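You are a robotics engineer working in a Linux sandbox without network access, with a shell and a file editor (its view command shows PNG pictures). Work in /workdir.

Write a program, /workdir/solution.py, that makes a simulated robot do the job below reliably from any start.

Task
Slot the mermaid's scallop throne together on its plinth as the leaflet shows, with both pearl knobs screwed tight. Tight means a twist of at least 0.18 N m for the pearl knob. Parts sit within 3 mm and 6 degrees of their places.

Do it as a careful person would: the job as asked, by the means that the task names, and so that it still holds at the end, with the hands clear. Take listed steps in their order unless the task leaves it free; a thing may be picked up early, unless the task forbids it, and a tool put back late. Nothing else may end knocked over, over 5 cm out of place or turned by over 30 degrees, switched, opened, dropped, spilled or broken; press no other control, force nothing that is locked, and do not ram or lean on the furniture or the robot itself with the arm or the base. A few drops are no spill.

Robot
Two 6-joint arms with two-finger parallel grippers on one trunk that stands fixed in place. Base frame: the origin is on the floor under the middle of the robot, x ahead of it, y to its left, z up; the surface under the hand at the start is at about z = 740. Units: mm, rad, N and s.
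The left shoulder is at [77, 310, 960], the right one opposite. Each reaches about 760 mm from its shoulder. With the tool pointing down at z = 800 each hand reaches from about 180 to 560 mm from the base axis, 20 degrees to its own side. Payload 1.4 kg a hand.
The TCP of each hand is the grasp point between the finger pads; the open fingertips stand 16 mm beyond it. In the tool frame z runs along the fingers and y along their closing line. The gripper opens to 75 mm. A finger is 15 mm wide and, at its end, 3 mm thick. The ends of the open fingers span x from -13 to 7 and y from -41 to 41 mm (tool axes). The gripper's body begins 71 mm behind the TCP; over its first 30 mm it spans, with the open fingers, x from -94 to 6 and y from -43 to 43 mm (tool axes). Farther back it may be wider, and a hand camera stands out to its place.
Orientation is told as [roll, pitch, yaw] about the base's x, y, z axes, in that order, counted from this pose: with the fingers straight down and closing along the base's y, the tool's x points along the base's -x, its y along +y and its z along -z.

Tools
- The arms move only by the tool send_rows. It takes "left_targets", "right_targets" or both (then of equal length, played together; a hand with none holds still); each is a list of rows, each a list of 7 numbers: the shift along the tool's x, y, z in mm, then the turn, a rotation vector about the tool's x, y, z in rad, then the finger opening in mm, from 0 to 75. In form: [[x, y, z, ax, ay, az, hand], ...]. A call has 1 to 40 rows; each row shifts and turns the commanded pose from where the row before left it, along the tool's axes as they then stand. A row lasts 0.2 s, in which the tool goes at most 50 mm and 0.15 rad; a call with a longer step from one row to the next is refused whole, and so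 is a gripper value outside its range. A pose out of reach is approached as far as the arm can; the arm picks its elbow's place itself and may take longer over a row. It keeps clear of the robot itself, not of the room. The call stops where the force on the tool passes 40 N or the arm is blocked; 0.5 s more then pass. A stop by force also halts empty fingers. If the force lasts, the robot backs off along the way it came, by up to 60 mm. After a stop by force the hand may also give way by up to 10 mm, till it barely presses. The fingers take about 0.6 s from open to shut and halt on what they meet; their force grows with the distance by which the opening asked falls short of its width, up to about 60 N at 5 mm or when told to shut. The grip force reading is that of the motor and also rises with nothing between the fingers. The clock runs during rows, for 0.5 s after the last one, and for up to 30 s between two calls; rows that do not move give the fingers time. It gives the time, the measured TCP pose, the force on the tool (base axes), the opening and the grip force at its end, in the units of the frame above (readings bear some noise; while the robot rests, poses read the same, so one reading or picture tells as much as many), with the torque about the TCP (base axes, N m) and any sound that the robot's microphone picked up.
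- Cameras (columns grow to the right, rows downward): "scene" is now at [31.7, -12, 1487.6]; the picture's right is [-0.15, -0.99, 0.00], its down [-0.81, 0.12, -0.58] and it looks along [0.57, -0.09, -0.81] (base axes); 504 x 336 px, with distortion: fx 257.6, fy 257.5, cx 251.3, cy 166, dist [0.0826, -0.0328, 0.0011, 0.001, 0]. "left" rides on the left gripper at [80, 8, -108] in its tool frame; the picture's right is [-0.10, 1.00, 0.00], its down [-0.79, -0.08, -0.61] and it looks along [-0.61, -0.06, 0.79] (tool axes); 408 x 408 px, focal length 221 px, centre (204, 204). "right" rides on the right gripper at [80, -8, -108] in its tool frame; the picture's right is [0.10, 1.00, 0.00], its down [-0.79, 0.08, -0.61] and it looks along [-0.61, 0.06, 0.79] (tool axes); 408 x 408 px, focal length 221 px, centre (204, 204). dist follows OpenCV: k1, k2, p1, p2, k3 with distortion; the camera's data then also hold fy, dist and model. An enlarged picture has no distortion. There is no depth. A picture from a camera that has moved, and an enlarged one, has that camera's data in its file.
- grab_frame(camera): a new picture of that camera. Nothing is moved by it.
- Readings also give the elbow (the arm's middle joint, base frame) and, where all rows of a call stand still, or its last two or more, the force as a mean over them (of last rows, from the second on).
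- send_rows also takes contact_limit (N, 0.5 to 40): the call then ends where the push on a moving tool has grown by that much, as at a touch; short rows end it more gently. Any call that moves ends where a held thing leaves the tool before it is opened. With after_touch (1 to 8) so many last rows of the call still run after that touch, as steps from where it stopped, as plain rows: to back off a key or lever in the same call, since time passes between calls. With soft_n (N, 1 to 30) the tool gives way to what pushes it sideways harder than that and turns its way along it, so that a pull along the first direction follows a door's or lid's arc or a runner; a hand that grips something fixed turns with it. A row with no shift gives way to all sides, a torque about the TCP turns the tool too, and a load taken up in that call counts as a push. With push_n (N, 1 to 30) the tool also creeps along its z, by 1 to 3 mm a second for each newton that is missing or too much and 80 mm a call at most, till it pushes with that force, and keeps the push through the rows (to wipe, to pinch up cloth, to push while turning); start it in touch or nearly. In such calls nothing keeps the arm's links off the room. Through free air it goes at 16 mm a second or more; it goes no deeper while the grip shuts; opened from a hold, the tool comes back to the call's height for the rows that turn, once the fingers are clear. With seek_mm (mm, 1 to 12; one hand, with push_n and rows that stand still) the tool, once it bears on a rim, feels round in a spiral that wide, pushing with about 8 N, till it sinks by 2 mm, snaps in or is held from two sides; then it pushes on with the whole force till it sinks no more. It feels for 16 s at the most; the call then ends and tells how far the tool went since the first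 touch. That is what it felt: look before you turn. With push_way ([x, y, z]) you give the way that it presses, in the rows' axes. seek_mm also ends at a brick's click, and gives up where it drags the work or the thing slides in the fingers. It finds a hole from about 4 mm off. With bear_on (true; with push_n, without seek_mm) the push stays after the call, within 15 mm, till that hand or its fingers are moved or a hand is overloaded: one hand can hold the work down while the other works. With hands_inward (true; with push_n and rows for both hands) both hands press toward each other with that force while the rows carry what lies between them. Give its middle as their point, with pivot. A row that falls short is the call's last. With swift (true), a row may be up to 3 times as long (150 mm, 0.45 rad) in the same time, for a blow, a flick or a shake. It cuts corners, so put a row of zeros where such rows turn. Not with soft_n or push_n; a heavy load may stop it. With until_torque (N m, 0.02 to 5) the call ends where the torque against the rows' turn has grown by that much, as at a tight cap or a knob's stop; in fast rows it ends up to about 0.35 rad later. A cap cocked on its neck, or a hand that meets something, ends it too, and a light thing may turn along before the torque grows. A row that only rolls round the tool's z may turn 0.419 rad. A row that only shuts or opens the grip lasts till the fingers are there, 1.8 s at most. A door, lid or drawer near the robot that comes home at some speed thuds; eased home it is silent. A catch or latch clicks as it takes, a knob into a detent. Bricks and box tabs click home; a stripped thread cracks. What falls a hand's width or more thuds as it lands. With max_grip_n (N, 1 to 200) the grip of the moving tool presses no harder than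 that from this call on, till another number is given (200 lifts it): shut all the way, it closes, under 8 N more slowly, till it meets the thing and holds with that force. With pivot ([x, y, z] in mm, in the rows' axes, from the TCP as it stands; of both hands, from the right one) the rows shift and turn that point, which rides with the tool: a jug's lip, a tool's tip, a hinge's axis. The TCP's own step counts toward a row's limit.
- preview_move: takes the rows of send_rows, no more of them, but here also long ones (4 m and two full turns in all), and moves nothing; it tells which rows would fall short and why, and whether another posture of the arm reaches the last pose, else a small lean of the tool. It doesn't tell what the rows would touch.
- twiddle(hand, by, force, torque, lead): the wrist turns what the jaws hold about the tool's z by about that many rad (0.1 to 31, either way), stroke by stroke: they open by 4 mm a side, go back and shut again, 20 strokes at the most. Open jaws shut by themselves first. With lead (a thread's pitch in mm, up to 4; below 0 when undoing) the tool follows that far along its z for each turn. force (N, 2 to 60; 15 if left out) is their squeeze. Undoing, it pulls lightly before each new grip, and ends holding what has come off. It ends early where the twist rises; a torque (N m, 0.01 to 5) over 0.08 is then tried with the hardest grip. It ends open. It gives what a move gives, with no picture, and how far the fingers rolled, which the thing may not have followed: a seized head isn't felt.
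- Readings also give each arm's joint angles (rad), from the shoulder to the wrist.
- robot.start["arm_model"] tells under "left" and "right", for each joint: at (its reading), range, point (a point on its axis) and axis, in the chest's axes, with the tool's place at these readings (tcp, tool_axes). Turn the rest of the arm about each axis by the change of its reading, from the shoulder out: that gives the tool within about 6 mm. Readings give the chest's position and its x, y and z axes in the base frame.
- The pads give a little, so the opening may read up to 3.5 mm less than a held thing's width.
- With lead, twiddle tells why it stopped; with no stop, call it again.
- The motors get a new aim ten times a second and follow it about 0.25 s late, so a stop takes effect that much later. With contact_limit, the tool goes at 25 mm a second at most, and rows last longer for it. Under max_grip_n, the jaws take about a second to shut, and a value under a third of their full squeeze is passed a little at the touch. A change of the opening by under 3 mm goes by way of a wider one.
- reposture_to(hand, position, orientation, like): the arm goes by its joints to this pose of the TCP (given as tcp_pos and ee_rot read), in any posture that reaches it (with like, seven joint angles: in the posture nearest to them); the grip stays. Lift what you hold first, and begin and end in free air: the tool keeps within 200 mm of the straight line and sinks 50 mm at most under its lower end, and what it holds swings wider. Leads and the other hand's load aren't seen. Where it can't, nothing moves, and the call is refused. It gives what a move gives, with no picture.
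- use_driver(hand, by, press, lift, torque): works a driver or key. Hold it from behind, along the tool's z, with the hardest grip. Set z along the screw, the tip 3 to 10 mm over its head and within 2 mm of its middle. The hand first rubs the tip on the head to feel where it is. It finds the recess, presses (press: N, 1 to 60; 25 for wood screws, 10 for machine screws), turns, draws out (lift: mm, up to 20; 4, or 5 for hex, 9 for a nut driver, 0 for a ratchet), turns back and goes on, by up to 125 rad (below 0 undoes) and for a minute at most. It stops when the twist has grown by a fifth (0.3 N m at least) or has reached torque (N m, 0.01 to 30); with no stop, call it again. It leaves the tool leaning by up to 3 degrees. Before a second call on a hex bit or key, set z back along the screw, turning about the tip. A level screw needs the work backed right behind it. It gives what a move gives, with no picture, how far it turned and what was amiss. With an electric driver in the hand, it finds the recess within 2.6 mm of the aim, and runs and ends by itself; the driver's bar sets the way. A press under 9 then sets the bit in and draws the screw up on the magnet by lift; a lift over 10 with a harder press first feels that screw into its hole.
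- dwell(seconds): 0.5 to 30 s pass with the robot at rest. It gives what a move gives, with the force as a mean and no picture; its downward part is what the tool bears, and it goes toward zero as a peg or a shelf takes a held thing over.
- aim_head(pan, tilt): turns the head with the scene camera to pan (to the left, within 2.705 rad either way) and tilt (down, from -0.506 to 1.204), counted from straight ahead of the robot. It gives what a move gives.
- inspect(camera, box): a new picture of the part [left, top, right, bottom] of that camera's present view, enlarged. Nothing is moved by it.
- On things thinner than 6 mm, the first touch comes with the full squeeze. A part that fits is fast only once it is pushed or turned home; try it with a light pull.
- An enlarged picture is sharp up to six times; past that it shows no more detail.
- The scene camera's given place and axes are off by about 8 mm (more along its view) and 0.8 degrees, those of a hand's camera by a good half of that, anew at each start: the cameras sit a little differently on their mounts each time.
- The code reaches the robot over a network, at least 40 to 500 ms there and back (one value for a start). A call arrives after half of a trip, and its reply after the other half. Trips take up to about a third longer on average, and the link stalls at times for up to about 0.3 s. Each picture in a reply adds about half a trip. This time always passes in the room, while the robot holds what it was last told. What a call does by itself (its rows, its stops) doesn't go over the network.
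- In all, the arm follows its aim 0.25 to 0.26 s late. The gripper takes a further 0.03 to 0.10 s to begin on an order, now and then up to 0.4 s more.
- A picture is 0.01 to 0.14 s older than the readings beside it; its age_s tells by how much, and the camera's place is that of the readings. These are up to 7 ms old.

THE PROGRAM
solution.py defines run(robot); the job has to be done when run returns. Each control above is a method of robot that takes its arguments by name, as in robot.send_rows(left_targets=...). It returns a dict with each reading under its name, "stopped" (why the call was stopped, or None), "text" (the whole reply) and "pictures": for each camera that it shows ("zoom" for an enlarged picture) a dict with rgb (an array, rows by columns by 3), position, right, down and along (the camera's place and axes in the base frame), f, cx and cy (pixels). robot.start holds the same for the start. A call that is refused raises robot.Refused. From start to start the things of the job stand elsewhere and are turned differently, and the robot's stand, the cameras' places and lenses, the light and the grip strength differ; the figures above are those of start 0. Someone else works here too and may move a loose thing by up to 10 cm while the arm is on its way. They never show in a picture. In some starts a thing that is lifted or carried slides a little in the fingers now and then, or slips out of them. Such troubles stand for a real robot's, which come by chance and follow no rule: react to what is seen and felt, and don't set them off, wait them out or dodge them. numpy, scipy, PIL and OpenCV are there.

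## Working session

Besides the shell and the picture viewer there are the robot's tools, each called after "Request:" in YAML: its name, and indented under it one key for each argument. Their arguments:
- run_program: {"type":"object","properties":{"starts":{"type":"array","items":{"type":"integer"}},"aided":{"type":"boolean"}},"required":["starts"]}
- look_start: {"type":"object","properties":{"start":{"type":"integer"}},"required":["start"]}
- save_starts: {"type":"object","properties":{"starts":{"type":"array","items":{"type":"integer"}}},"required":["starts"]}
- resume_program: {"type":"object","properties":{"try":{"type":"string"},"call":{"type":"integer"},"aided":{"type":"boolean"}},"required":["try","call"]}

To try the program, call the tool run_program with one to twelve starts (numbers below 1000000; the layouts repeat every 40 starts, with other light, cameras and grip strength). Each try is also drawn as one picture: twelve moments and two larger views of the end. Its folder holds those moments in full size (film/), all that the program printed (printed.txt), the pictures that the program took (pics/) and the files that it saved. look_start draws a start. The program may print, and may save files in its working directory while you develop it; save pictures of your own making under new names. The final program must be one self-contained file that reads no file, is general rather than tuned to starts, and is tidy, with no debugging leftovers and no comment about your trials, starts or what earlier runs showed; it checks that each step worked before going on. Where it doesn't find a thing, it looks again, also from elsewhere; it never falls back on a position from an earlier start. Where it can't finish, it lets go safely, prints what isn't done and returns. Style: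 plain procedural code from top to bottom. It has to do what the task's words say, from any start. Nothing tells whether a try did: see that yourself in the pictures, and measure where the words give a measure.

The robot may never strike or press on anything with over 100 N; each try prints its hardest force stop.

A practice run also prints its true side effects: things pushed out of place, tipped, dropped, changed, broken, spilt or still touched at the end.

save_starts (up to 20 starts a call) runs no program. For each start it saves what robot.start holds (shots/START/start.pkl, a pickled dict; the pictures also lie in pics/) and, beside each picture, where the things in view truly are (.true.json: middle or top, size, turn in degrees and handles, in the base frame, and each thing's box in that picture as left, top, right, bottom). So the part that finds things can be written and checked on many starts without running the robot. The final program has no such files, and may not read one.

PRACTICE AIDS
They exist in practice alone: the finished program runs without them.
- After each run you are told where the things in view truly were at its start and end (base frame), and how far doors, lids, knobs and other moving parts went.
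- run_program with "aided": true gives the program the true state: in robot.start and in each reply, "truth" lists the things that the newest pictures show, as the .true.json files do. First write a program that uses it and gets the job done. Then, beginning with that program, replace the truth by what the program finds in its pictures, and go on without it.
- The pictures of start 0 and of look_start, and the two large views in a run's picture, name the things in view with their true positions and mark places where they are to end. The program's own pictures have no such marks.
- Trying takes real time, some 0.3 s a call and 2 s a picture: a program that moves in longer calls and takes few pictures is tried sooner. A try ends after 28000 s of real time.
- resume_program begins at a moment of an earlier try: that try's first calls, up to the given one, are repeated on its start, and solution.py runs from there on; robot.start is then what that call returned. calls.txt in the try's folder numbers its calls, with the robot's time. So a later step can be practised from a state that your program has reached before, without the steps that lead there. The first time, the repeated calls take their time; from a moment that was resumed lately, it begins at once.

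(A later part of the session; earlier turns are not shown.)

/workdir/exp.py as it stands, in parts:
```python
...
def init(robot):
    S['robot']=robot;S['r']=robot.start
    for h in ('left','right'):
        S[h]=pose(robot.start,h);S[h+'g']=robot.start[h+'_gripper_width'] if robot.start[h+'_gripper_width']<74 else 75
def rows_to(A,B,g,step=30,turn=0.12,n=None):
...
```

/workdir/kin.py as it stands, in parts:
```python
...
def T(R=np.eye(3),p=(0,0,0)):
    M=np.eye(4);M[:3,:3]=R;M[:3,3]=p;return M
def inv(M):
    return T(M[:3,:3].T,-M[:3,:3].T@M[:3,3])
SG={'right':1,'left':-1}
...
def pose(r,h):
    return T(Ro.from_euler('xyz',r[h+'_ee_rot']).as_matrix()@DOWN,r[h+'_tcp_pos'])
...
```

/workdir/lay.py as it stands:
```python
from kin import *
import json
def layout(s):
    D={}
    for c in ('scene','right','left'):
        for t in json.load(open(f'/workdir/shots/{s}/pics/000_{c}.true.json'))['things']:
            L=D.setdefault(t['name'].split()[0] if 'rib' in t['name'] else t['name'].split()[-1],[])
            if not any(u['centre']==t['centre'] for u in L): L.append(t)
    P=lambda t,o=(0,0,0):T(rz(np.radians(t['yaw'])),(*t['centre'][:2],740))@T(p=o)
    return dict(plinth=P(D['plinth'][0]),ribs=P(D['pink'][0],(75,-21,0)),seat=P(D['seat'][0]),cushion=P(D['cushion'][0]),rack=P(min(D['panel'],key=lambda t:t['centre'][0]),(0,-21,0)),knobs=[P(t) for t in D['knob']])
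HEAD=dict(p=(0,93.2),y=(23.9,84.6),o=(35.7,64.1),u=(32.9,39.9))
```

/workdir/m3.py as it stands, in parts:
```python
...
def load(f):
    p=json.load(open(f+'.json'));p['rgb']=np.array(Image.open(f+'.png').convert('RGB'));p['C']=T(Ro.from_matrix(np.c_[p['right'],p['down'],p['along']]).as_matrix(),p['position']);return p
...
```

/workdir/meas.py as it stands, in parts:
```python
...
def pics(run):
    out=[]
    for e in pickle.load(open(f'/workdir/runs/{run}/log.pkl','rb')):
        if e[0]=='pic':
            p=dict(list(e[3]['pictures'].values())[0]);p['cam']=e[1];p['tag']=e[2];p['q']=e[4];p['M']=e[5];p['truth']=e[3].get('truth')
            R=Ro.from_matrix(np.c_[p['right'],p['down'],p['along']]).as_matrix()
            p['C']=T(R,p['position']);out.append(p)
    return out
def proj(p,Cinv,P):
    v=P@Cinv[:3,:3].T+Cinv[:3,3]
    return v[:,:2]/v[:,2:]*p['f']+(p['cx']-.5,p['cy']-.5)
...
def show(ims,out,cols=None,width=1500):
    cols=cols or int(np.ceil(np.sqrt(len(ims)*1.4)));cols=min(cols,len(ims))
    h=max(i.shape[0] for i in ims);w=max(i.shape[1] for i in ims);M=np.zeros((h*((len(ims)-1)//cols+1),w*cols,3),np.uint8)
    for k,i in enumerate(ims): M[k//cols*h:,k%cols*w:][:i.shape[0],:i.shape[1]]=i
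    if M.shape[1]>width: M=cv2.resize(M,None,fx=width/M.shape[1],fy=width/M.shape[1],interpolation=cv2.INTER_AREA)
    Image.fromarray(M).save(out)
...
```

View /workdir/start0/pics/000_scene.png

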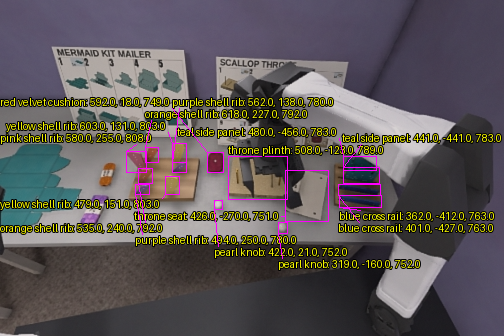

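View /workdir/runs/005_start0/pics/003_zoom.png

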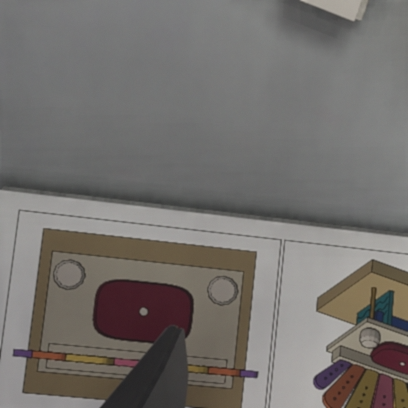

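```bash
cd /workdir; ls runs/*/pics | head -150; cat solution.py; cat shots/0/pics/000_scene.true.json | head -80; python3 -c "
from lay import *
np.set_printoptions(precision=0,suppress=True,linewidth=200)
for s in range(20):
    L=layout(s)
    f=lambda M:'(%4.0f %4.0f %4.0f)'%(M[0,3],M[1,3],np.degrees(np.arctan2(M[1,0],M[0,0])))
    print(s,*[k+f(L[k]) for k in ('plinth','seat','rack','ribs','cushion')],*['(%4.0f %4.0f)'%tuple(M[:2,3]) for M in L['knobs']])
"
```

```text
runs/002_start1/pics:
000_left.json
000_left.png
000_right.json
000_right.png
000_scene.json
000_scene.png

runs/003_start0/pics:
000_left.json
000_left.png
000_right.json
000_right.png
000_scene.json
000_scene.png
003_scene.json
003_scene.png
004_zoom.json
004_zoom.png
005_zoom.json
005_zoom.png
006_zoom.json
006_zoom.png
007_zoom.json
007_zoom.png
008_zoom.json
008_zoom.png
009_zoom.json
009_zoom.png
010_zoom.json
010_zoom.png
011_zoom.json
011_zoom.png
012_zoom.json
012_zoom.png
013_zoom.json
013_zoom.png

runs/004_start0/pics:
000_left.json
000_left.png
000_right.json
000_right.png
000_scene.json
000_scene.png
050_right.json
050_right.png
051_zoom.json
051_zoom.png
053_right.json
053_right.png
054_zoom.json
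054_zoom.png
056_right.json
056_right.png
057_zoom.json
057_zoom.png
060_right.json
060_right.png
061_zoom.json
061_zoom.png
063_right.json
063_right.png
064_zoom.json
064_zoom.png
067_right.json
067_right.png
068_zoom.json
068_zoom.png
070_right.json
070_right.png
071_zoom.json
071_zoom.png

runs/005_start0/pics:
000_left.json
000_left.png
000_right.json
000_right.png
000_scene.json
000_scene.png
002_right.json
002_right.png
003_zoom.json
003_zoom.png
004_zoom.json
004_zoom.png
005_zoom.json
005_zoom.png
006_zoom.json
006_zoom.png
008_right.json
008_right.png
009_zoom.json
009_zoom.png
010_zoom.json
010_zoom.png
011_zoom.json
011_zoom.png
013_zoom.json
013_zoom.png
015_right.json
015_right.png
016_zoom.json
016_zoom.png
017_zoom.json
017_zoom.png
018_zoom.json
018_zoom.png
019_zoom.json
019_zoom.png
021_right.json
021_right.png
023_zoom.json
023_zoom.png
026_right.json
026_right.png
027_zoom.json
027_zoom.png
028_zoom.json
028_zoom.png
029_zoom.json
029_zoom.png
030_zoom.json
030_zoom.png
033_right.json
033_right.png
034_zoom.json
034_zoom.png
037_right.json
037_right.png
038_zoom.json
038_zoom.png
039_zoom.json
039_zoom.png
040_zoom.json
040_zoom.png
041_zoom.json
041_zoom.png
045_left.json
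045_left.png
046_zoom.json
046_zoom.png
048_left.json
048_left.png
049_zoom.json
049_zoom.png
050_zoom.json
050_zoom.png
051_zoom.json
import sys;sys.path.append('/workdir')
from exp import *
def rep(*names):
    r=snap('scene')
    for t in r['truth']:
        if any(n in t['name'] for n in names): print('   ',t['name'],t['centre'],t['yaw'],t['tilt'],t['foot_top_z'])
def run(robot):
    init(robot)
    robot.aim_head(pan=-.1,tilt=.9)
    h='right'
    P=T(rz(np.radians(-102)),(508,-123,740))
    M=down((P@(-68,-35,62,1))[:3]+(3,-6,3),-12,-10)
    move(h,T(p=(0,0,70))@M,g=40);move(h,M,step=15);snap(h);move(h,M,g=0);snap(h)
    M=pose(S['r'],h)
    for f in (3,5,7,10,13):
        move(h,loaded(h,M,(-f*.98,f*.2,0)),step=10);rep('plinth')
    move(h,M,step=10);rep('plinth')
    for f in (4,8,12):
        move(h,loaded(h,M,(0,0,f)),step=10);rep('plinth')
    move(h,M,step=10);move(h,M,g=40);move(h,T(p=(0,0,70))@M)
    save()
{"time_s": 0.0, "things": [{"name": "throne plinth", "centre": [508.0, -123.0, 789.0], "size": [190.0, 150.0, 97.0], "yaw": -102.0, "tilt": 0, "foot_top_z": [740.0, 837.0], "box": [228, 156, 287, 199]}, {"name": "teal side panel", "centre": [441.0, -441.0, 783.0], "size": [90.0, 6.0, 70.0], "yaw": -110.0, "tilt": 0, "foot_top_z": [748.0, 818.0], "box": [343, 167, 379, 183]}, {"name": "blue cross rail", "centre": [362.0, -412.0, 763.0], "size": [116.0, 6.0, 30.0], "yaw": -110.0, "tilt": 0, "foot_top_z": [748.0, 778.0], "box": [339, 195, 381, 207]}, {"name": "teal side panel", "centre": [480.0, -456.0, 783.0], "size": [90.0, 6.0, 70.0], "yaw": -110.0, "tilt": 0, "foot_top_z": [748.0, 818.0], "box": [343, 156, 376, 170]}, {"name": "blue cross rail", "centre": [401.0, -427.0, 763.0], "size": [116.0, 6.0, 30.0], "yaw": -110.0, "tilt": 0, "foot_top_z": [748.0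, 778.0], "box": [338, 184, 380, 195]}, {"name": "throne seat", "centre": [426.0, -270.0, 751.0], "size": [170.0, 110.0, 23.0], "yaw": -26.0, "tilt": 0, "foot_top_z": [740.0, 763.0], "box": [285, 170, 328, 221]}, {"name": "pink shell rib", "centre": [580.0, 255.0, 808.0], "size": [41.0, 6.0, 124.0], "yaw": -99.0, "tilt": 0, "foot_top_z": [746.0, 869.0], "box": [126, 151, 146, 172]}, {"name": "yellow shell rib", "centre": [603.0, 131.0, 803.0], "size": [51.0, 6.0, 115.0], "yaw": -99.0, "tilt": 2, "foot_top_z": [744.0, 861.0], "box": [172, 143, 186, 162]}, {"name": "yellow shell rib", "centre": [479.0, 151.0, 803.0], "size": [51.0, 6.0, 115.0], "yaw": -99.0, "tilt": 2, "foot_top_z": [744.0, 861.0], "box": [165, 176, 179, 194]}, {"name": "orange shell rib", "centre": [535.0, 240.0, 792.0], "size": [59.0, 6.0, 94.0], "yaw": -99.0, "tilt": 2, "foot_top_z": [744.0, 840.0], "box": [138, 168, 152, 183]}, {"name": "orange shell rib", "centre": [618.0, 227.0, 792.0], "size": [59.0, 6.0, 94.0], "yaw": -99.0, "tilt": 2, "foot_top_z": [744.0, 840.0], "box": [145, 147, 158, 162]}, {"name": "purple shell rib", "centre": [562.0, 138.0, 780.0], "size": [54.0, 6.0, 68.0], "yaw": -99.0, "tilt": 2, "foot_top_z": [744.0, 815.0], "box": [172, 162, 186, 172]}, {"name": "purple shell rib", "centre": [494.0, 250.0, 780.0], "size": [54.0, 6.0, 68.0], "yaw": -99.0, "tilt": 2, "foot_top_z": [744.0, 815.0], "box": [135, 184, 149, 194]}, {"name": "red velvet cushion", "centre": [592.0, 18.0, 749.0], "size": [84.0, 54.0, 18.0], "yaw": -7.0, "tilt": 0, "foot_top_z": [740.0, 758.0], "box": [207, 152, 223, 172]}, {"name": "pearl knob", "centre": [422.0, 21.0, 752.0], "size": [27.0, 27.0, 24.0], "yaw": 107.0, "tilt": 0, "foot_top_z": [740.0, 764.0], "box": [214, 200, 222, 209]}, {"name": "pearl knob", "centre":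 [319.0, -160.0, 752.0], "size": [27.0, 27.0, 24.0], "yaw": 179.0, "tilt": 0, "foot_top_z": [740.0, 764.0], "box": [278, 222, 287, 233]}]}0 plinth( 508 -123 -102) seat( 426 -270  -26) rack( 421 -434 -110) ribs( 548  184  -99) cushion( 592   18   -7) ( 422   21) ( 319 -160)
1 plinth( 476 -107 -104) seat( 436 -265   -9) rack( 424 -404  -89) ribs( 513  219  -99) cushion( 556   55  -13) ( 328   -7) ( 400   29)
2 plinth( 522 -169  -95) seat( 506 -336   -9) rack( 451 -475 -110) ribs( 583  148  -99) cushion( 626  -17   -9) ( 411   75) ( 428  -35)
3 plinth( 395  -82  -99) seat( 368 -256   -5) rack( 374 -403  -91) ribs( 446  215 -105) cushion( 486   53   -7) ( 221 -136) ( 576  116)
4 plinth( 507 -135  -85) seat( 471 -300   -9) rack( 434 -443  -88) ribs( 548  184  -99) cushion( 592   18   -7) ( 423   18) ( 459   50)
5 plinth( 504 -140 -107) seat( 471 -300   -9) rack( 409 -440 -116) ribs( 548  184  -99) cushion( 592   18   -7) ( 437   20) ( 356   -2)
6 plinth( 431 -124 -114) seat( 400 -300   -9) rack( 357 -445 -103) ribs( 477  184  -99) cushion( 521   18   -7) ( 327   84) ( 280  -42)
7 plinth( 455  -92 -107) seat( 435 -265   -9) rack( 372 -411 -108) ribs( 513  219  -99) cushion( 557   53   -7) ( 343    6) ( 372  130)
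8 plinth( 469 -224  -84) seat( 432 -393   -8) rack( 394 -531  -98) ribs( 511   77 -117) cushion( 557  -88   -7) ( 360 -115) ( 310 -324)
9 plinth( 474  -89  -99) seat( 419 -267  -13) rack( 495 -423 -110) ribs( 513  219  -99) cushion( 519   64  -43) ( 311 -175) ( 312   43)
10 plinth( 396  -95  -89) seat( 358 -261    1) rack( 431 -414 -109) ribs( 442  219  -99) cushion( 486   53   -7) ( 251    0) ( 305   75)
11 plinth( 474  -89  -99) seat( 435 -265   -9) rack( 431 -414 -101) ribs( 513  219  -99) cushion( 571   54    2) ( 318 -166) ( 347   50)
12 plinth( 467  -82 -102) seat( 411 -229  -11) rack( 480 -403  -99) ribs( 513  219  -99) cushion( 565   60  -30) ( 314   43) ( 304  -31)
13 plinth( 460  -87 -103) seat( 429 -249  -23) rack( 499 -436  -91) ribs( 513  219  -99) cushion( 327   24   68) ( 411   79) ( 339  148)
14 plinth( 512 -143 -101) seat( 471 -300   -9) rack( 409 -446 -108) ribs( 548  184  -99) cushion( 621   22  -19) ( 426   72) ( 362  -27)
15 plinth( 480 -132 -101) seat( 474 -294   -4) rack( 456 -446 -105) ribs( 553  179 -103) cushion( 592   18   -7) ( 381  -18) ( 447   46)
16 plinth( 388  -87 -101) seat( 333 -238  -18) rack( 313 -389  -95) ribs( 442  219  -99) cushion( 448   70  -38) ( 298  122) ( 276   41)
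17 plinth( 367  -53  -99) seat( 279 -213   -3) rack( 372 -384 -114) ribs( 407  254  -99) cushion( 451   89   -7) ( 236   56) ( 193 -111)
18 plinth( 432 -196  -95) seat( 369 -348   -6) rack( 425 -522 -106) ribs( 477  113  -99) cushion( 521  -53   -7) ( 307  -34) ( 262 -262)
19 plinth( 502 -134 -113) seat( 464 -299  -24) rack( 472 -449  -97) ribs( 548  184  -99) cushion( 592   18   -7) ( 386   17) ( 380   93)
```

```bash
cd /workdir; cat mont.py; python3 -c "
from meas import *
for r in ('005_start0','006_start0','007_start0','008_start17'):
    V=pics(r);print(r,[(i,p['cam'],p['tag'],int(p['f'])) for i,p in enumerate(V)])
V=pics('008_start17')
show([p['rgb'] for p in V[:24]],'v/a.png',6,1800)
"; cat runs/008_start17/printed.txt | head -60
```

```text
import sys
from PIL import Image, ImageDraw
def mont(files,out,cols=2,scale=1.0):
    ims=[Image.open(f).convert('RGB') for f in files]
    ims=[im.resize((int(im.width*scale),int(im.height*scale)),Image.LANCZOS) for im in ims]
    w=max(i.width for i in ims);h=max(i.height for i in ims)
    rows=(len(ims)+cols-1)//cols
    M=Image.new('RGB',(w*cols,h*rows))
    for k,im in enumerate(ims):
        ImageDraw.Draw(im).text((3,3),files[k].split('/')[-1],fill=(255,255,0))
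        M.paste(im,((k%cols)*w,(k//cols)*h))
    M.save(out)
if __name__=='__main__':
    mont(sys.argv[4:],sys.argv[1],int(sys.argv[2]),float(sys.argv[3]))
005_start0 [(0, 'right', 'leaf', 221), (1, 'right', 'leaf', 752), (2, 'right', 'leaf', 752), (3, 'right', 'leaf', 752), (4, 'right', 'leaf', 752), (5, 'right', 'pl', 221), (6, 'right', 'pl', 694), (7, 'right', 'pl', 694), (8, 'right', 'pl', 694), (9, 'right', 'pl', 694), (10, 'right', 'pl2', 221), (11, 'right', 'pl2', 694), (12, 'right', 'pl2', 694), (13, 'right', 'pl2', 694), (14, 'right', 'pl2', 694), (15, 'right', 'pl3', 221), (16, 'right', 'pl3', 376), (17, 'right', 'seat', 221), (18, 'right', 'seat', 601), (19, 'right', 'seat', 601), (20, 'right', 'seat', 601), (21, 'right', 'seat', 601), (22, 'right', 'seat2', 221), (23, 'right', 'seat2', 376), (24, 'right', 'rack', 221), (25, 'right', 'rack', 902), (26, 'right', 'rack', 902), (27, 'right', 'rack', 902), (28, 'right', 'rack', 902), (29, 'left', 'ribs', 221), (30, 'left', 'ribs', 376), (31, 'left', 'ribs2', 221), (32, 'left', 'ribs2', 644), (33, 'left', 'ribs2', 644), (34, 'left', 'ribs2', 644), (35, 'left', 'ribs2', 644)]
006_start0 [(0, 'left', 'g1', 221), (1, 'scene', 'g1', 508), (2, 'left', 'g2', 221), (3, 'scene', 'g2', 508), (4, 'scene', '', 257), (5, 'scene', '', 257), (6, 'scene', '', 257), (7, 'scene', '', 257)]
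007_start0 [(0, 'scene', '', 257), (1, 'scene', 'side', 781), (2, 'scene', 'top', 781), (3, 'scene', 'top75', 781), (4, 'scene', '', 257), (5, 'scene', '', 257), (6, 'scene', '', 257), (7, 'scene', '', 257), (8, 'scene', '', 257), (9, 'scene', '', 257), (10, 'scene', '', 257), (11, 'scene', '', 257)]
008_start17 [(0, 'left', 'pre', 221), (1, 'left', 'pre', 376), (2, 'left', 'grip', 451), (3, 'left', 'held', 451), (4, 'scene', '', 208), (5, 'scene', 'show', 1154), (6, 'left', 'pre', 221), (7, 'left', 'pre', 376), (8, 'left', 'grip', 451), (9, 'left', 'held', 451), (10, 'scene', '', 208), (11, 'scene', 'show', 1154), (12, 'left', 'pre', 221), (13, 'left', 'pre', 376), (14, 'left', 'grip', 451), (15, 'left', 'held', 451), (16, 'scene', '', 208), (17, 'scene', 'show', 1154), (18, 'left', 'pre', 221), (19, 'left', 'pre', 376), (20, 'left', 'grip', 451), (21, 'left', 'held', 451), (22, 'scene', '', 208), (23, 'scene', 'show', 1154), (24, 'scene', '', 208), (25, 'right', 'pre', 221), (26, 'right', 'pre', 376), (27, 'right', 'grip', 451), (28, 'right', 'held', 451), (29, 'scene', '', 208), (30, 'scene', 'show', 868), (31, 'right', 'pre', 221), (32, 'right', 'pre', 376), (33, 'right', 'grip', 451), (34, 'right', 'held', 451), (35, 'scene', '', 208), (36, 'scene', 'show', 868), (37, 'right', 'pre', 221), (38, 'right', 'pre', 376), (39, 'right', 'grip', 451), (40, 'right', 'held', 451), (41, 'scene', '', 208), (42, 'scene', 'show', 868), (43, 'left', 'under', 221), (44, 'left', 'under', 1128), (45, 'scene', '', 208)]
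3.7 right [ 260. -380.  950.] err [-0.7   1.    0.4  -0.52  0.11  0.06] F [-2.1, 1.9, -1.9] 74.8 None []
7.2 left [439. 325. 935.] err [-2.2   0.2   0.5  -0.09  0.19  0.11] F [2.8, -1.0, 0.4] 28.4 None []
9.0 left [439. 325. 865.] err [ 1.8  -0.2   3.3  -0.06 -0.4  -0.01] F [0.0, -0.3, 1.6] 28.4 None []
10.1 left [439. 325. 865.] err [0.   0.6  2.7  0.02 0.11 0.11] F [-0.8, 0.3, 0.7] 5.2 None []
12.8 left [439. 325. 965.] err [-0.3   0.2  -4.2   0.08  0.51 -0.01] F [-0.9, -0.2, -1.4] 5.2 None []
(array([ 0.24,  0.24,  2.48, -0.86,  0.31,  0.77]), np.float64(290.7174037424064))
15.4 left [330.  60. 960.] err [ 0.1  -0.2  -0.5  -0.17  0.12 -0.3 ] F [-1.8, 2.0, -1.4] 5.2 None []
19.0 left [330.  60. 960.] err [ 1.8  -0.7   0.3   0.16 -0.44  0.55] F [0.8, 0.2, 2.3] 5.2 None []
22.7 left [330.  60. 960.] err [ 0.3   0.2  -0.2  -0.4   0.29  0.27] F [-2.5, 1.3, -1.7] 5.2 None []
24.1 left [300. 105. 862.] err [-1.4  -2.3   2.4   0.11  0.23  0.1 ] F [2.1, -2.3, 3.4] 5.2 None []
25.3 left [300. 105. 862.] err [-2.4  -0.2  -0.1   0.29  0.29  0.22] F [0.1, 0.0, -1.1] 50.0 None []
26.8 left [ 300.  105. 1012.] err [ 0.3  -0.8  -0.6  -0.11 -0.11 -0.01] F [-1.5, 1.9, -1.9] 50.0 None []
28.4 left [336.06 216.07 927.  ] err [-0.36  0.03 -0.2   0.32  0.18 -0.01] F [-1.5, 0.6, -1.0] 28.0 None []
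30.1 left [336.06 216.07 857.  ] err [ 1.04 -1.67  1.3   0.1  -0.13 -0.18] F [-0.2, 0.5, 2.0] 28.0 None []
31.1 left [336.06 216.07 857.  ] err [ 0.74 -0.47  0.5   0.02 -0.24 -0.01] F [0.6, 0.4, 0.7] 4.7 None []
33.8 left [336.06 216.07 957.  ] err [ 0.04  0.53 -4.5   0.21  0.26 -0.01] F [-0.1, 0.8, -2.4] 4.7 None []
(array([ 0.24,  0.24,  2.48, -0.86,  0.31,  0.77]), np.float64(290.7174037424064))
35.6 left [330.  60. 960.] err [ 0.9  -0.2   0.4  -0.4  -0.4  -0.12] F [-2.5, 4.0, -1.0] 4.7 None []
39.2 left [330.  60. 960.] err [ 2.8  -0.8   1.    0.16 -0.61  0.61] F [0.6, 0.0, 1.6] 4.7 None []
43.0 left [330.  60. 960.] err [ 0.   -0.1   0.5  -0.4   0.17  0.22] F [-0.9, 1.7, -1.1] 4.7 None []
44.3 left [300.  60. 853.] err [ 0.3   0.1   1.8  -0.4  -0.11 -0.01] F [1.3, 0.4, 0.8] 4.7 None []
45.5 left [300.  60. 853.] err [-0.9   1.    0.8  -0.17  0.11 -0.01] F [-0.2, 0.6, 0.2] 49.5 None []
47.0 left [ 300.   60. 1003.] err [-1.2   0.8  -2.9  -0.11  0.11 -0.13] F [-0.9, 2.0, -2.6] 49.5 None []
49.7 left [392.12 299.15 906.  ] err [-0.12 -1.65  4.    0.26 -0.16 -0.29] F [2.7, -0.3, 1.7] 27.4 None []
51.4 left [392.12 299.15 836.  ] err [ 2.38  0.45  2.7   0.24 -0.33 -0.12] F [0.2, -0.6, 0.2] 27.4 None []
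52.4 left [392.12 299.15 836.  ] err [ 1.28  0.25  2.1   0.34 -0.05 -0.12] F [-1.1, 1.0, 1.1] 5.1 None []
55.0 left [392.12 299.15 936.  ] err [-0.72 -0.55 -3.2   0.29  0.36 -0.18] F [2.1, -0.1, 0.1] 5.1 None []
(array([ 0.24,  0.24,  2.48, -0.86,  0.31,  0.77]), np.float64(290.7174037424064))
57.6 left [330.  60. 960.] err [-0.4  -0.3  -0.2  -0.4  -0.17 -0.07] F [-3.6, 3.3, -1.1] 5.1 None []
61.1 left [330.  60. 960.] err [ 1.6  -1.5   1.5   0.16 -0.44  0.21] F [-0.7, 0.5, 1.8] 5.1 None []
64.9 left [330.  60. 960.] err [ 0.3  -0.5   1.   -0.63 -0.    0.39] F [-0.1, -0.2, 0.6] 5.1 None []
66.4 left [300.  15. 832.] err [ 1.2  -1.    4.3  -0.4  -0.11 -0.13] F [0.1, 1.2, 4.0] 5.1 None []
67.6 left [300.  15. 832.] err [ 0.7  -0.6   2.5  -0.23  0.   -0.01] F [-0.1, 0.0, 0.5] 49.4 None []
69.2 left [300.  15. 982.] err [ 0.1   0.9  -1.6   0.29  0.29 -0.01] F [-0.9, 1.1, -2.6] 49.4 None []
71.9 left [350.65 306.18 881.  ] err [ 1.25  1.62  1.6   0.12 -0.31 -0.01] F [2.3, -1.9, 0.4] 27.6 None []
73.7 left [350.65 306.18 811.  ] err [-0.45  1.42  1.6   0.14 -0.2  -0.01] F [-1.7, 0.3, 1.6] 27.6 None []
74.8 left [350.65 306.18 811.  ] err [ 0.05  1.12  0.    0.17 -0.03 -0.12] F [0.2, 0.3, -0.1] 5.0 None []
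77.5 left [350.65 306.18 911.  ] err [-0.15  0.72 -3.1   0.18  0.38 -0.01] F [-0.5, 0.2, -1.6] 5.0 None []
(array([ 0.24,  0.24,  2.48, -0.86,  0.31,  0.77]), np.float64(290.7174037424064))
79.9 left [330.  60. 960.] err [-0.2   1.   -0.1  -0.29 -0.11 -0.41] F [-4.0, 4.1, -1.5] 5.0 None []
83.5 left [330.  60. 960.] err [ 1.8  -1.    1.    0.11 -0.44  0.58] F [0.5, 0.0, 1.8] 5.0 None []
87.2 left [330.  60. 960.] err [ 0.    1.    0.   -0.4   0.17  0.22] F [-1.7, 1.7, -1.0] 5.0 None []
89.1 left [300. -30. 806.] err [ 1.8   7.2  18.4   0.58 -0.92  0.27] F [-2.5, 2.7, 7.5] 5.0 None []
90.7 left [300. -30. 806.] err [ 2.1   9.7  20.5   1.21 -0.91  0.32] F [-0.2, 0.6, 0.5] 50.1 None []
92.3 left [300. -30. 956.] err [ 1.8   3.1  -2.8   0.4  -0.12 -0.18] F [-3.6, 6.1, -2.3] 50.1 None []
    pink shell rib [360.0, 104.0, 753.0] -89.0 81 [739.0, 766.0]
    yellow shell rib [461.0, 202.0, 803.0] -99.0 2 [744.0, 861.0]
    yellow shell rib [270.0, 22.0, 743.0] -168.0 90 [740.0, 746.0]
    orange shell rib [282.0, 6.0, 749.0] -43.0 90 [746.0, 752.0]
    orange shell rib [476.0, 298.0, 792.0] -99.0 2 [744.0, 840.0]
    purple shell rib [420.0, 208.0, 780.0] -99.0 2 [744.0, 815.0]
    purple shell rib [305.0, -11.0, 763.0] -133.0 90 [760.0, 766.0]
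95.9 left [ 260.  400. 1000.] err [-1.4   0.7  -2.1   0.4  -0.4  -0.06] F [-1.8, -1.4, -0.6] 50.1 None []
98.5 right [ 430. -410.  887.] err [-1.3  -0.8   1.3  -0.15 -0.06 -0.4 ] F [-3.1, 0.0, -1.6] 28.5 None []
100.2 right [ 430. -410.  817.] err [ 0.7   0.1   3.2  -0.07 -0.16 -0.17] F [-0.1, -0.1, 0.8] 28.5 None []
101.2 right [ 430. -410.  817.] err [ 0.6  -0.3   2.   -0.21 -0.47 -0.17] F [0.0, -1.3, 1.1] 4.9 None []
103.8 right [ 430. -410.  917.] err [-1.2   1.   -4.4  -0.09  0.23  0.  ] F [0.2, -0.7, -1.2] 4.9 None []
107.1 right [330. -60. 960.] err [-0.1   1.8  -1.    0.11  0.17 -0.1 ] F [-3.1, -4.0, -1.5] 4.8 None []
110.7 right [330. -60. 960.] err [ 0.8   0.8   0.4  -0.11 -0.56 -0.41] F [0.5, -0.1, 0.7] 4.8 None []
114.5 right [330. -60. 960.] err [ 0.7  -0.8   0.2   0.29 -0.23 -0.39] F [-3.5, -3.4, -1.4] 4.8 None []
```

View /workdir/v/a.png

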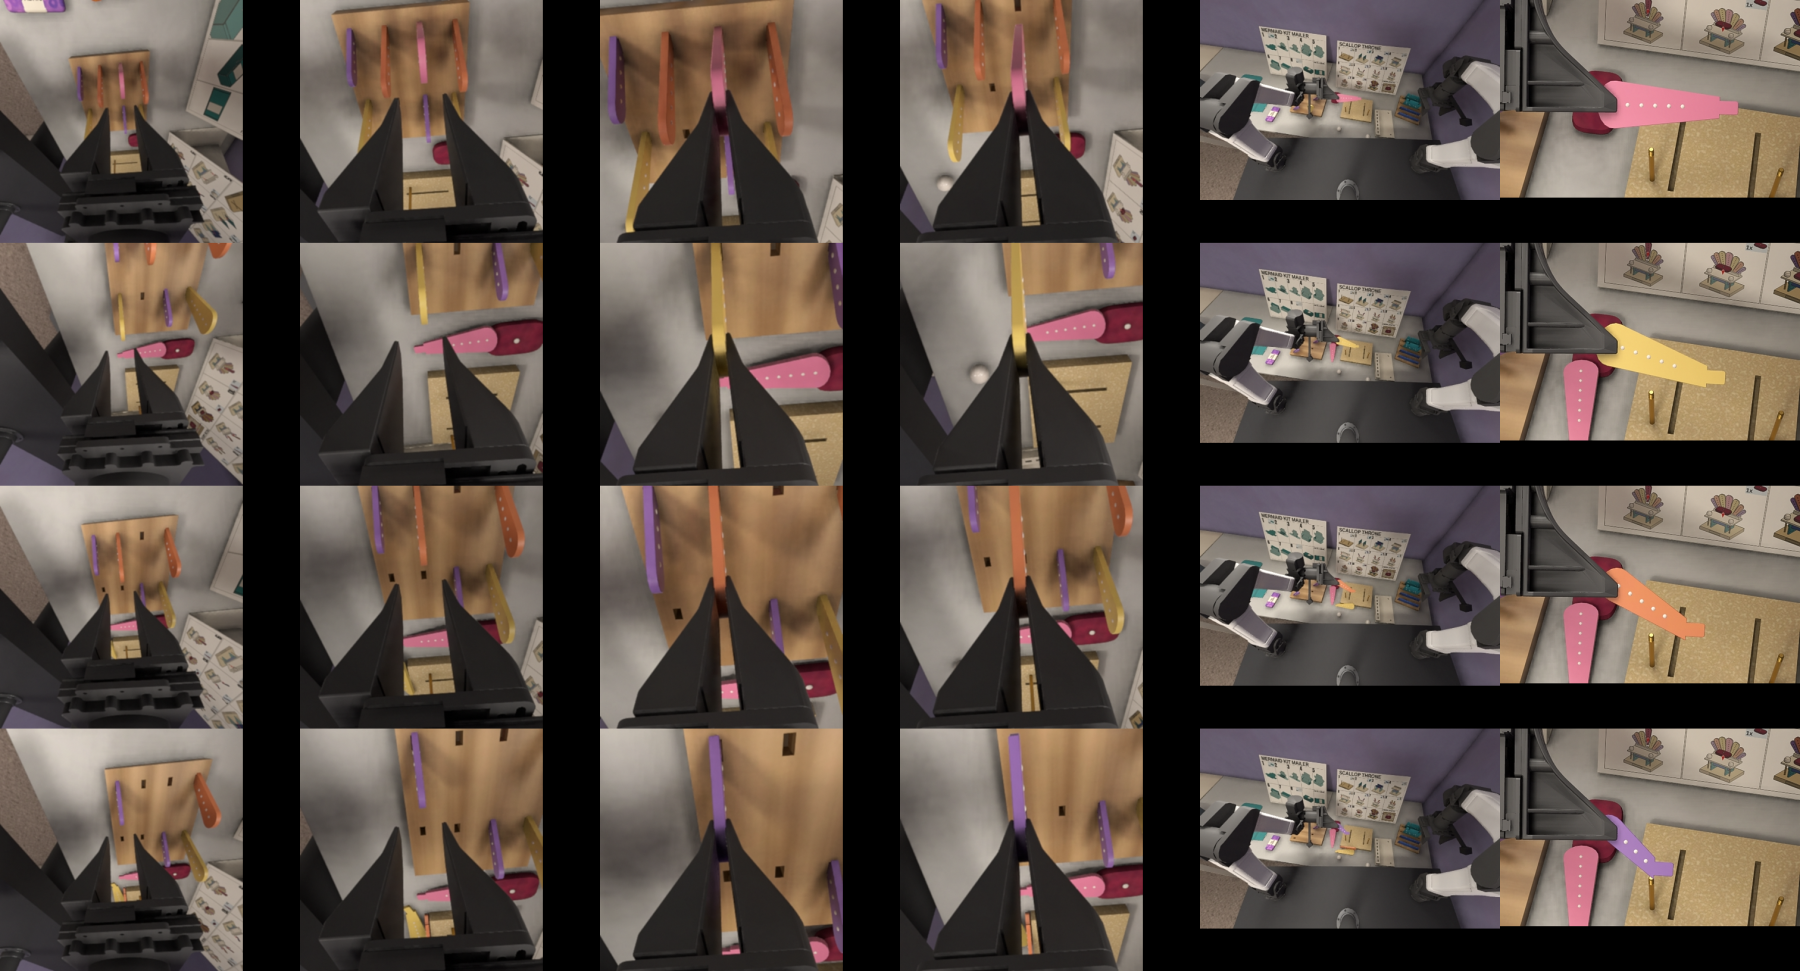

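```bash
cd /workdir; python3 -c "
from meas import *
ims=[]
for s in (0,3,7,12):
  for h in ('left','right'):
    ims.append(np.array(Image.open(f'shots/{s}/pics/000_{h}.png').convert('RGB')))
show(ims,'v/a.png',4,1700)
V=pics('005_start0')
show([V[i]['rgb'] for i in (5,10,15,16,17,22,23,24,25,26,27,28)],'v/b.png',4,1700)
"
```

```text
(no output)
```

View /workdir/v/a.png

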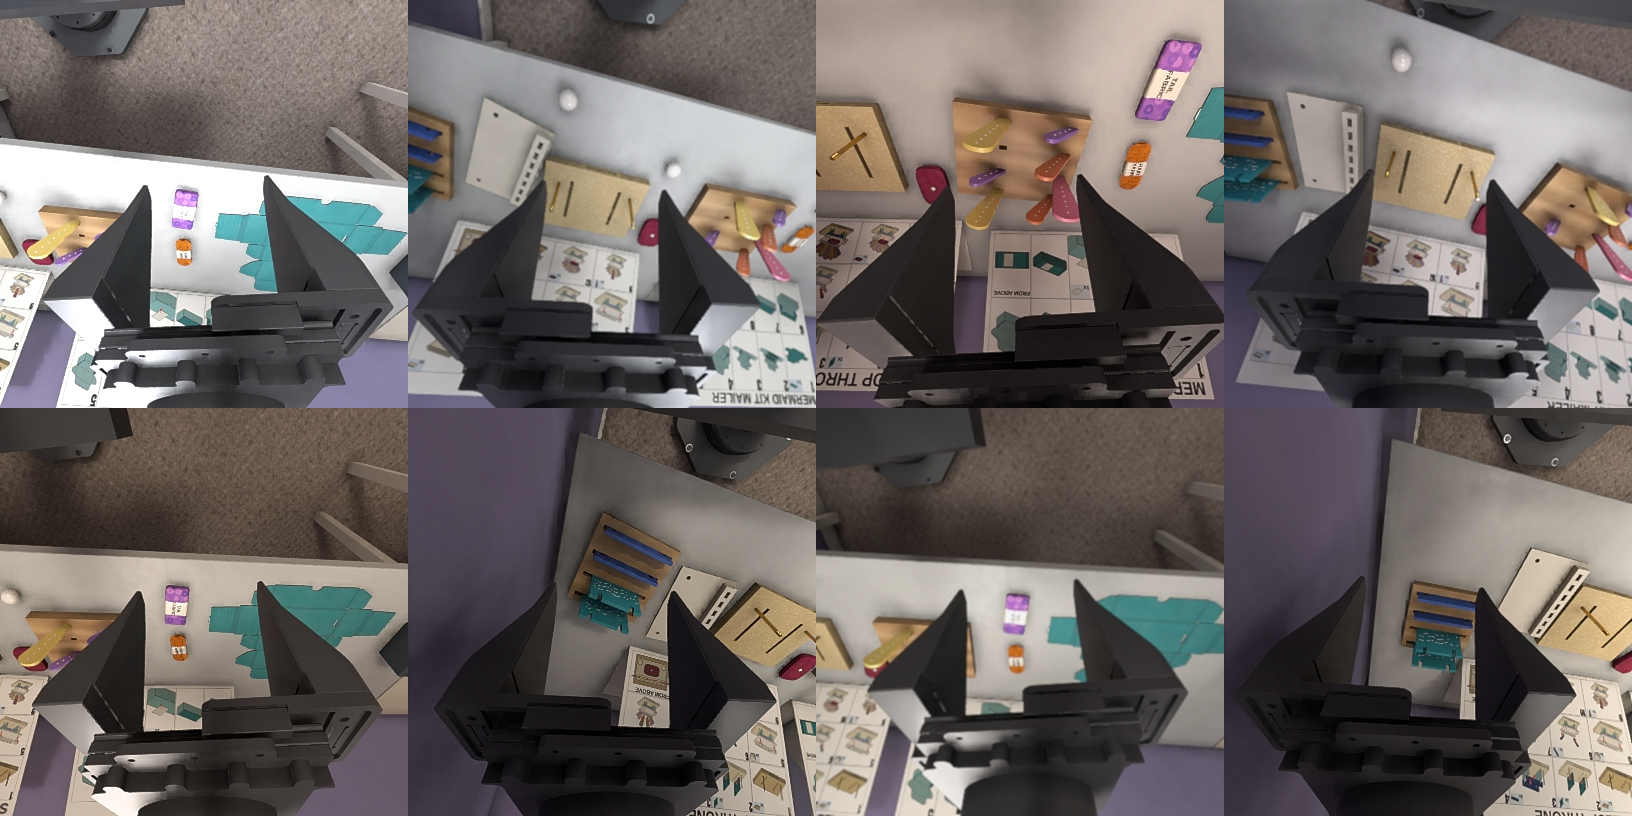

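View /workdir/v/b.png

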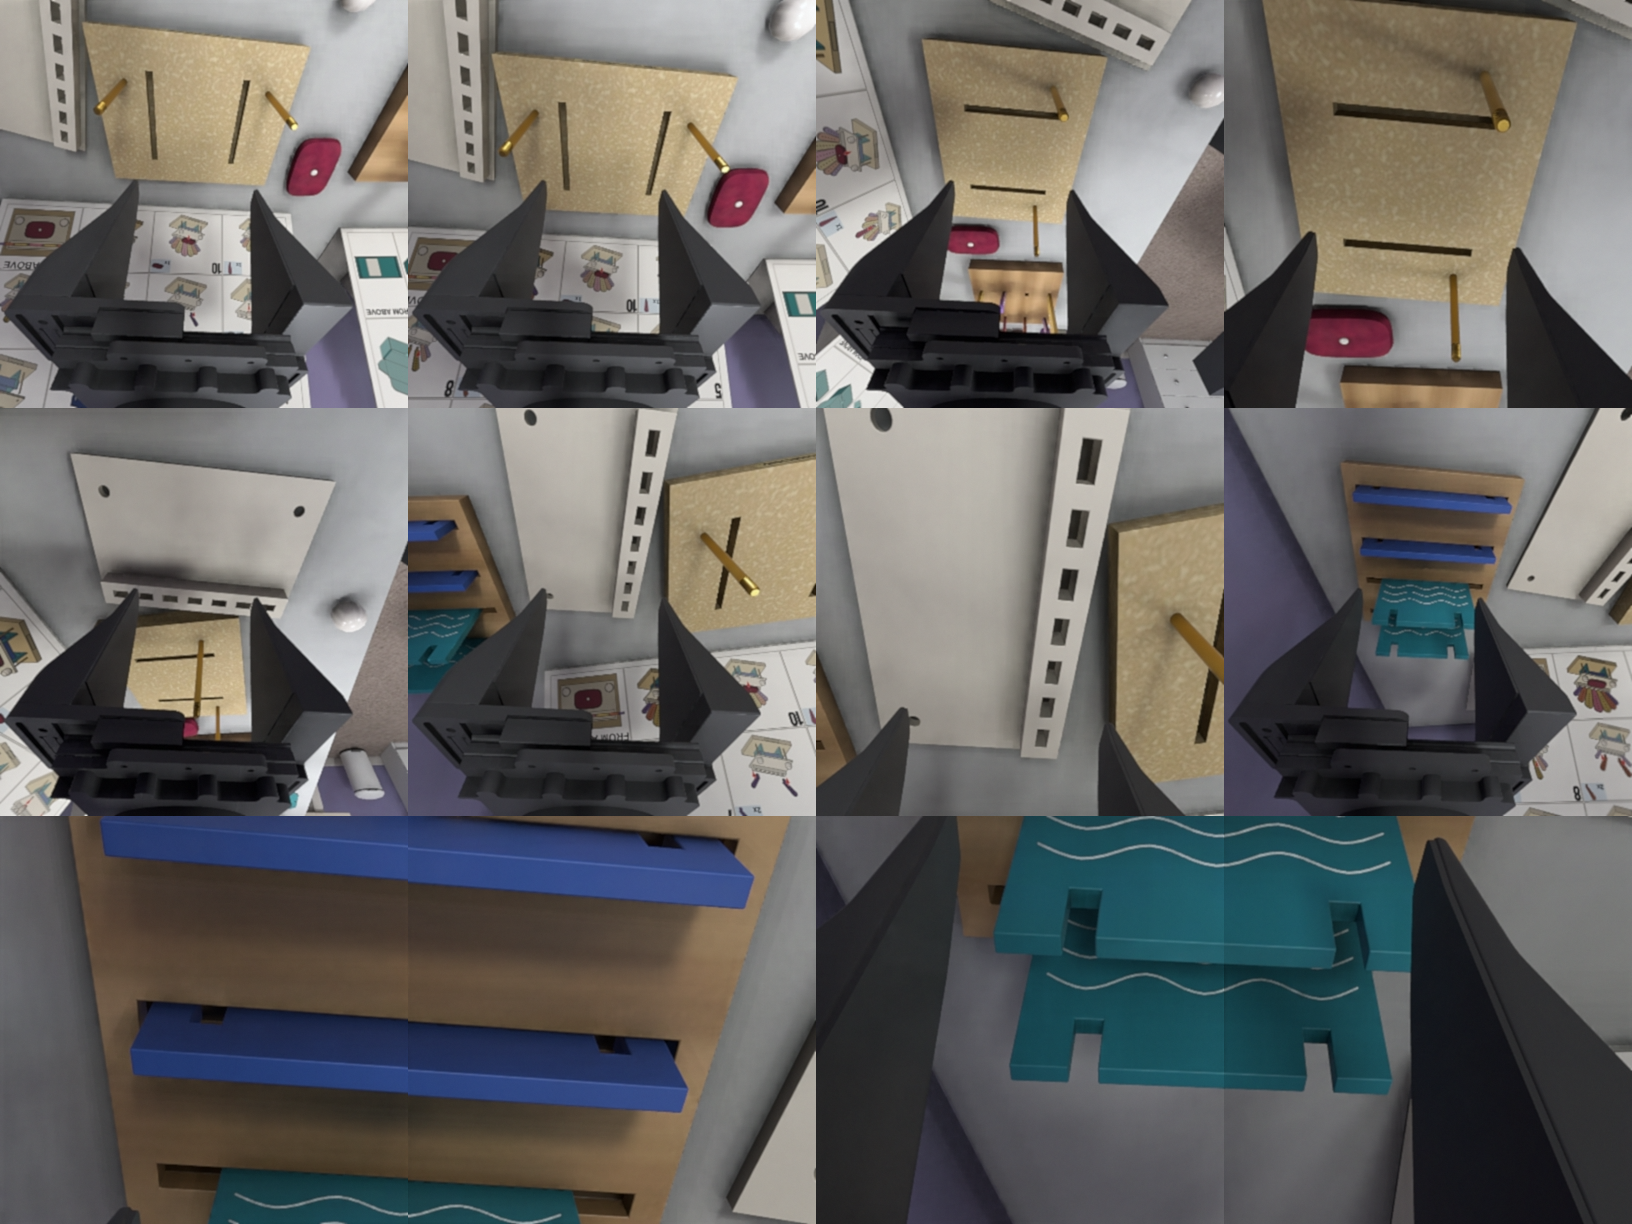

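```bash
cd /workdir; cat > m7.py <<'EOF'
from meas import *
import pickle
A=[];B=[]
for s in range(20):
    st=pickle.load(open(f'shots/{s}/start.pkl','rb'))
    for h in SG:
        p=dict(st['pictures'][h]);C=inv(pose(st,h))@T(Ro.from_matrix(np.c_[p['right'],p['down'],p['along']]).as_matrix(),p['position'])
        if s<6: print(s,h,C[:3,3],np.degrees(Ro.from_matrix(C[:3,:3]).as_euler('xyz')),p['f'],p['cx'],p['cy'],st[h+'_gripper_width'],list(p) if s==0 else '')
        X=inv(C)
        for sg in(-1,1):
            Y,Z=np.meshgrid(np.arange(25,85,.25),np.arange(30,-70,-.25))
            u=proj(p,X,np.c_[6+0*Y.ravel(),sg*Y.ravel(),Z.ravel()]).reshape(*Y.shape,2).astype(np.float32)
            g=p['rgb'].mean(2).astype(np.float32)
            A.append(cv2.remap(g,u[...,0],u[...,1],1))
            Xx,Z=np.meshgrid(np.arange(-70,20,.25),np.arange(30,-70,-.25))
            u=proj(p,X,np.c_[Xx.ravel(),sg*37.5+0*Xx.ravel(),Z.ravel()]).reshape(*Xx.shape,2).astype(np.float32)
            B.append(cv2.remap(g,u[...,0],u[...,1],1))
def grid(a,x0):
    im=cv2.cvtColor(cv2.resize((np.median(a,0)*1.4).clip(0,255).astype(np.uint8),None,fx=2,fy=2),cv2.COLOR_GRAY2RGB)
    for k in range(int(np.ceil(x0/10))*10,100,10):
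        x=int((k-x0)*8)
        if x<im.shape[1]: im[::4,x]=(255,0,0);cv2.putText(im,str(k),(x-12,12),0,.4,(255,255,0))
    for k in range(-60,30,10):
        y=int((30-k)*8);im[y,::4]=(255,0,0);cv2.putText(im,str(k),(2,y),0,.4,(255,255,0))
    return im
show([grid(A,25),grid(B,-70)],'v/a.png',2)
print(st.keys())
EOF
OMP_NUM_THREADS=1 python3 m7.py
```

```text
0 right [  78.99   -7.08 -107.7 ] [-37.74   0.02  84.32] 221.2 204.0 204.0 75.0 ['position', 'right', 'down', 'along', 'f', 'cx', 'cy', 'age_s', 'rgb']
0 left [  79.92    8.52 -107.74] [-37.7    0.09  95.6 ] 221.2 204.0 204.0 75.0 ['position', 'right', 'down', 'along', 'f', 'cx', 'cy', 'age_s', 'rgb']
1 right [  78.56   -8.18 -108.11] [-37.74  -0.03  84.37] 221.2 204.0 204.0 74.8 
1 left [  78.96    8.36 -107.74] [-37.72  -0.02  95.54] 221.2 204.0 204.0 75.2 
2 right [  79.48   -8.4  -107.96] [-37.81   0.03  84.41] 221.2 204.0 204.0 75.0 
2 left [  79.38    7.5  -107.9 ] [-37.86   0.    95.57] 221.2 204.0 204.0 75.4 
3 right [  80.17   -6.86 -108.08] [-37.71   0.01  84.47] 221.2 204.0 204.0 75.4 
3 left [  80.52    7.8  -108.01] [-37.75   0.03  95.61] 221.2 204.0 204.0 75.0 
4 right [  79.69   -8.82 -107.85] [-37.85   0.08  84.39] 221.2 204.0 204.0 75.0 
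4 left [  79.      7.48 -107.64] [-37.79   0.08  95.56] 221.2 204.0 204.0 75.0 
5 right [  79.67   -8.86 -108.12] [-37.75   0.03  84.47] 221.2 204.0 204.0 74.8 
5 left [  79.26    7.18 -107.9 ] [-37.77   0.11  95.72] 221.2 204.0 204.0 74.8 
dict_keys(['stopped', 'text', 'time_s', 'left_tcp_pos', 'left_ee_rot', 'left_wrist_force', 'left_moment', 'left_gripper_width', 'left_gripper_force', 'left_joint angles', 'left_elbow', 'right_tcp_pos', 'right_ee_rot', 'right_wrist_force', 'right_moment', 'right_gripper_width', 'right_gripper_force', 'right_joint angles', 'right_elbow', 'chest position', 'chest axes', 'head pan, tilt', 'pictures', 'arm_model'])
```

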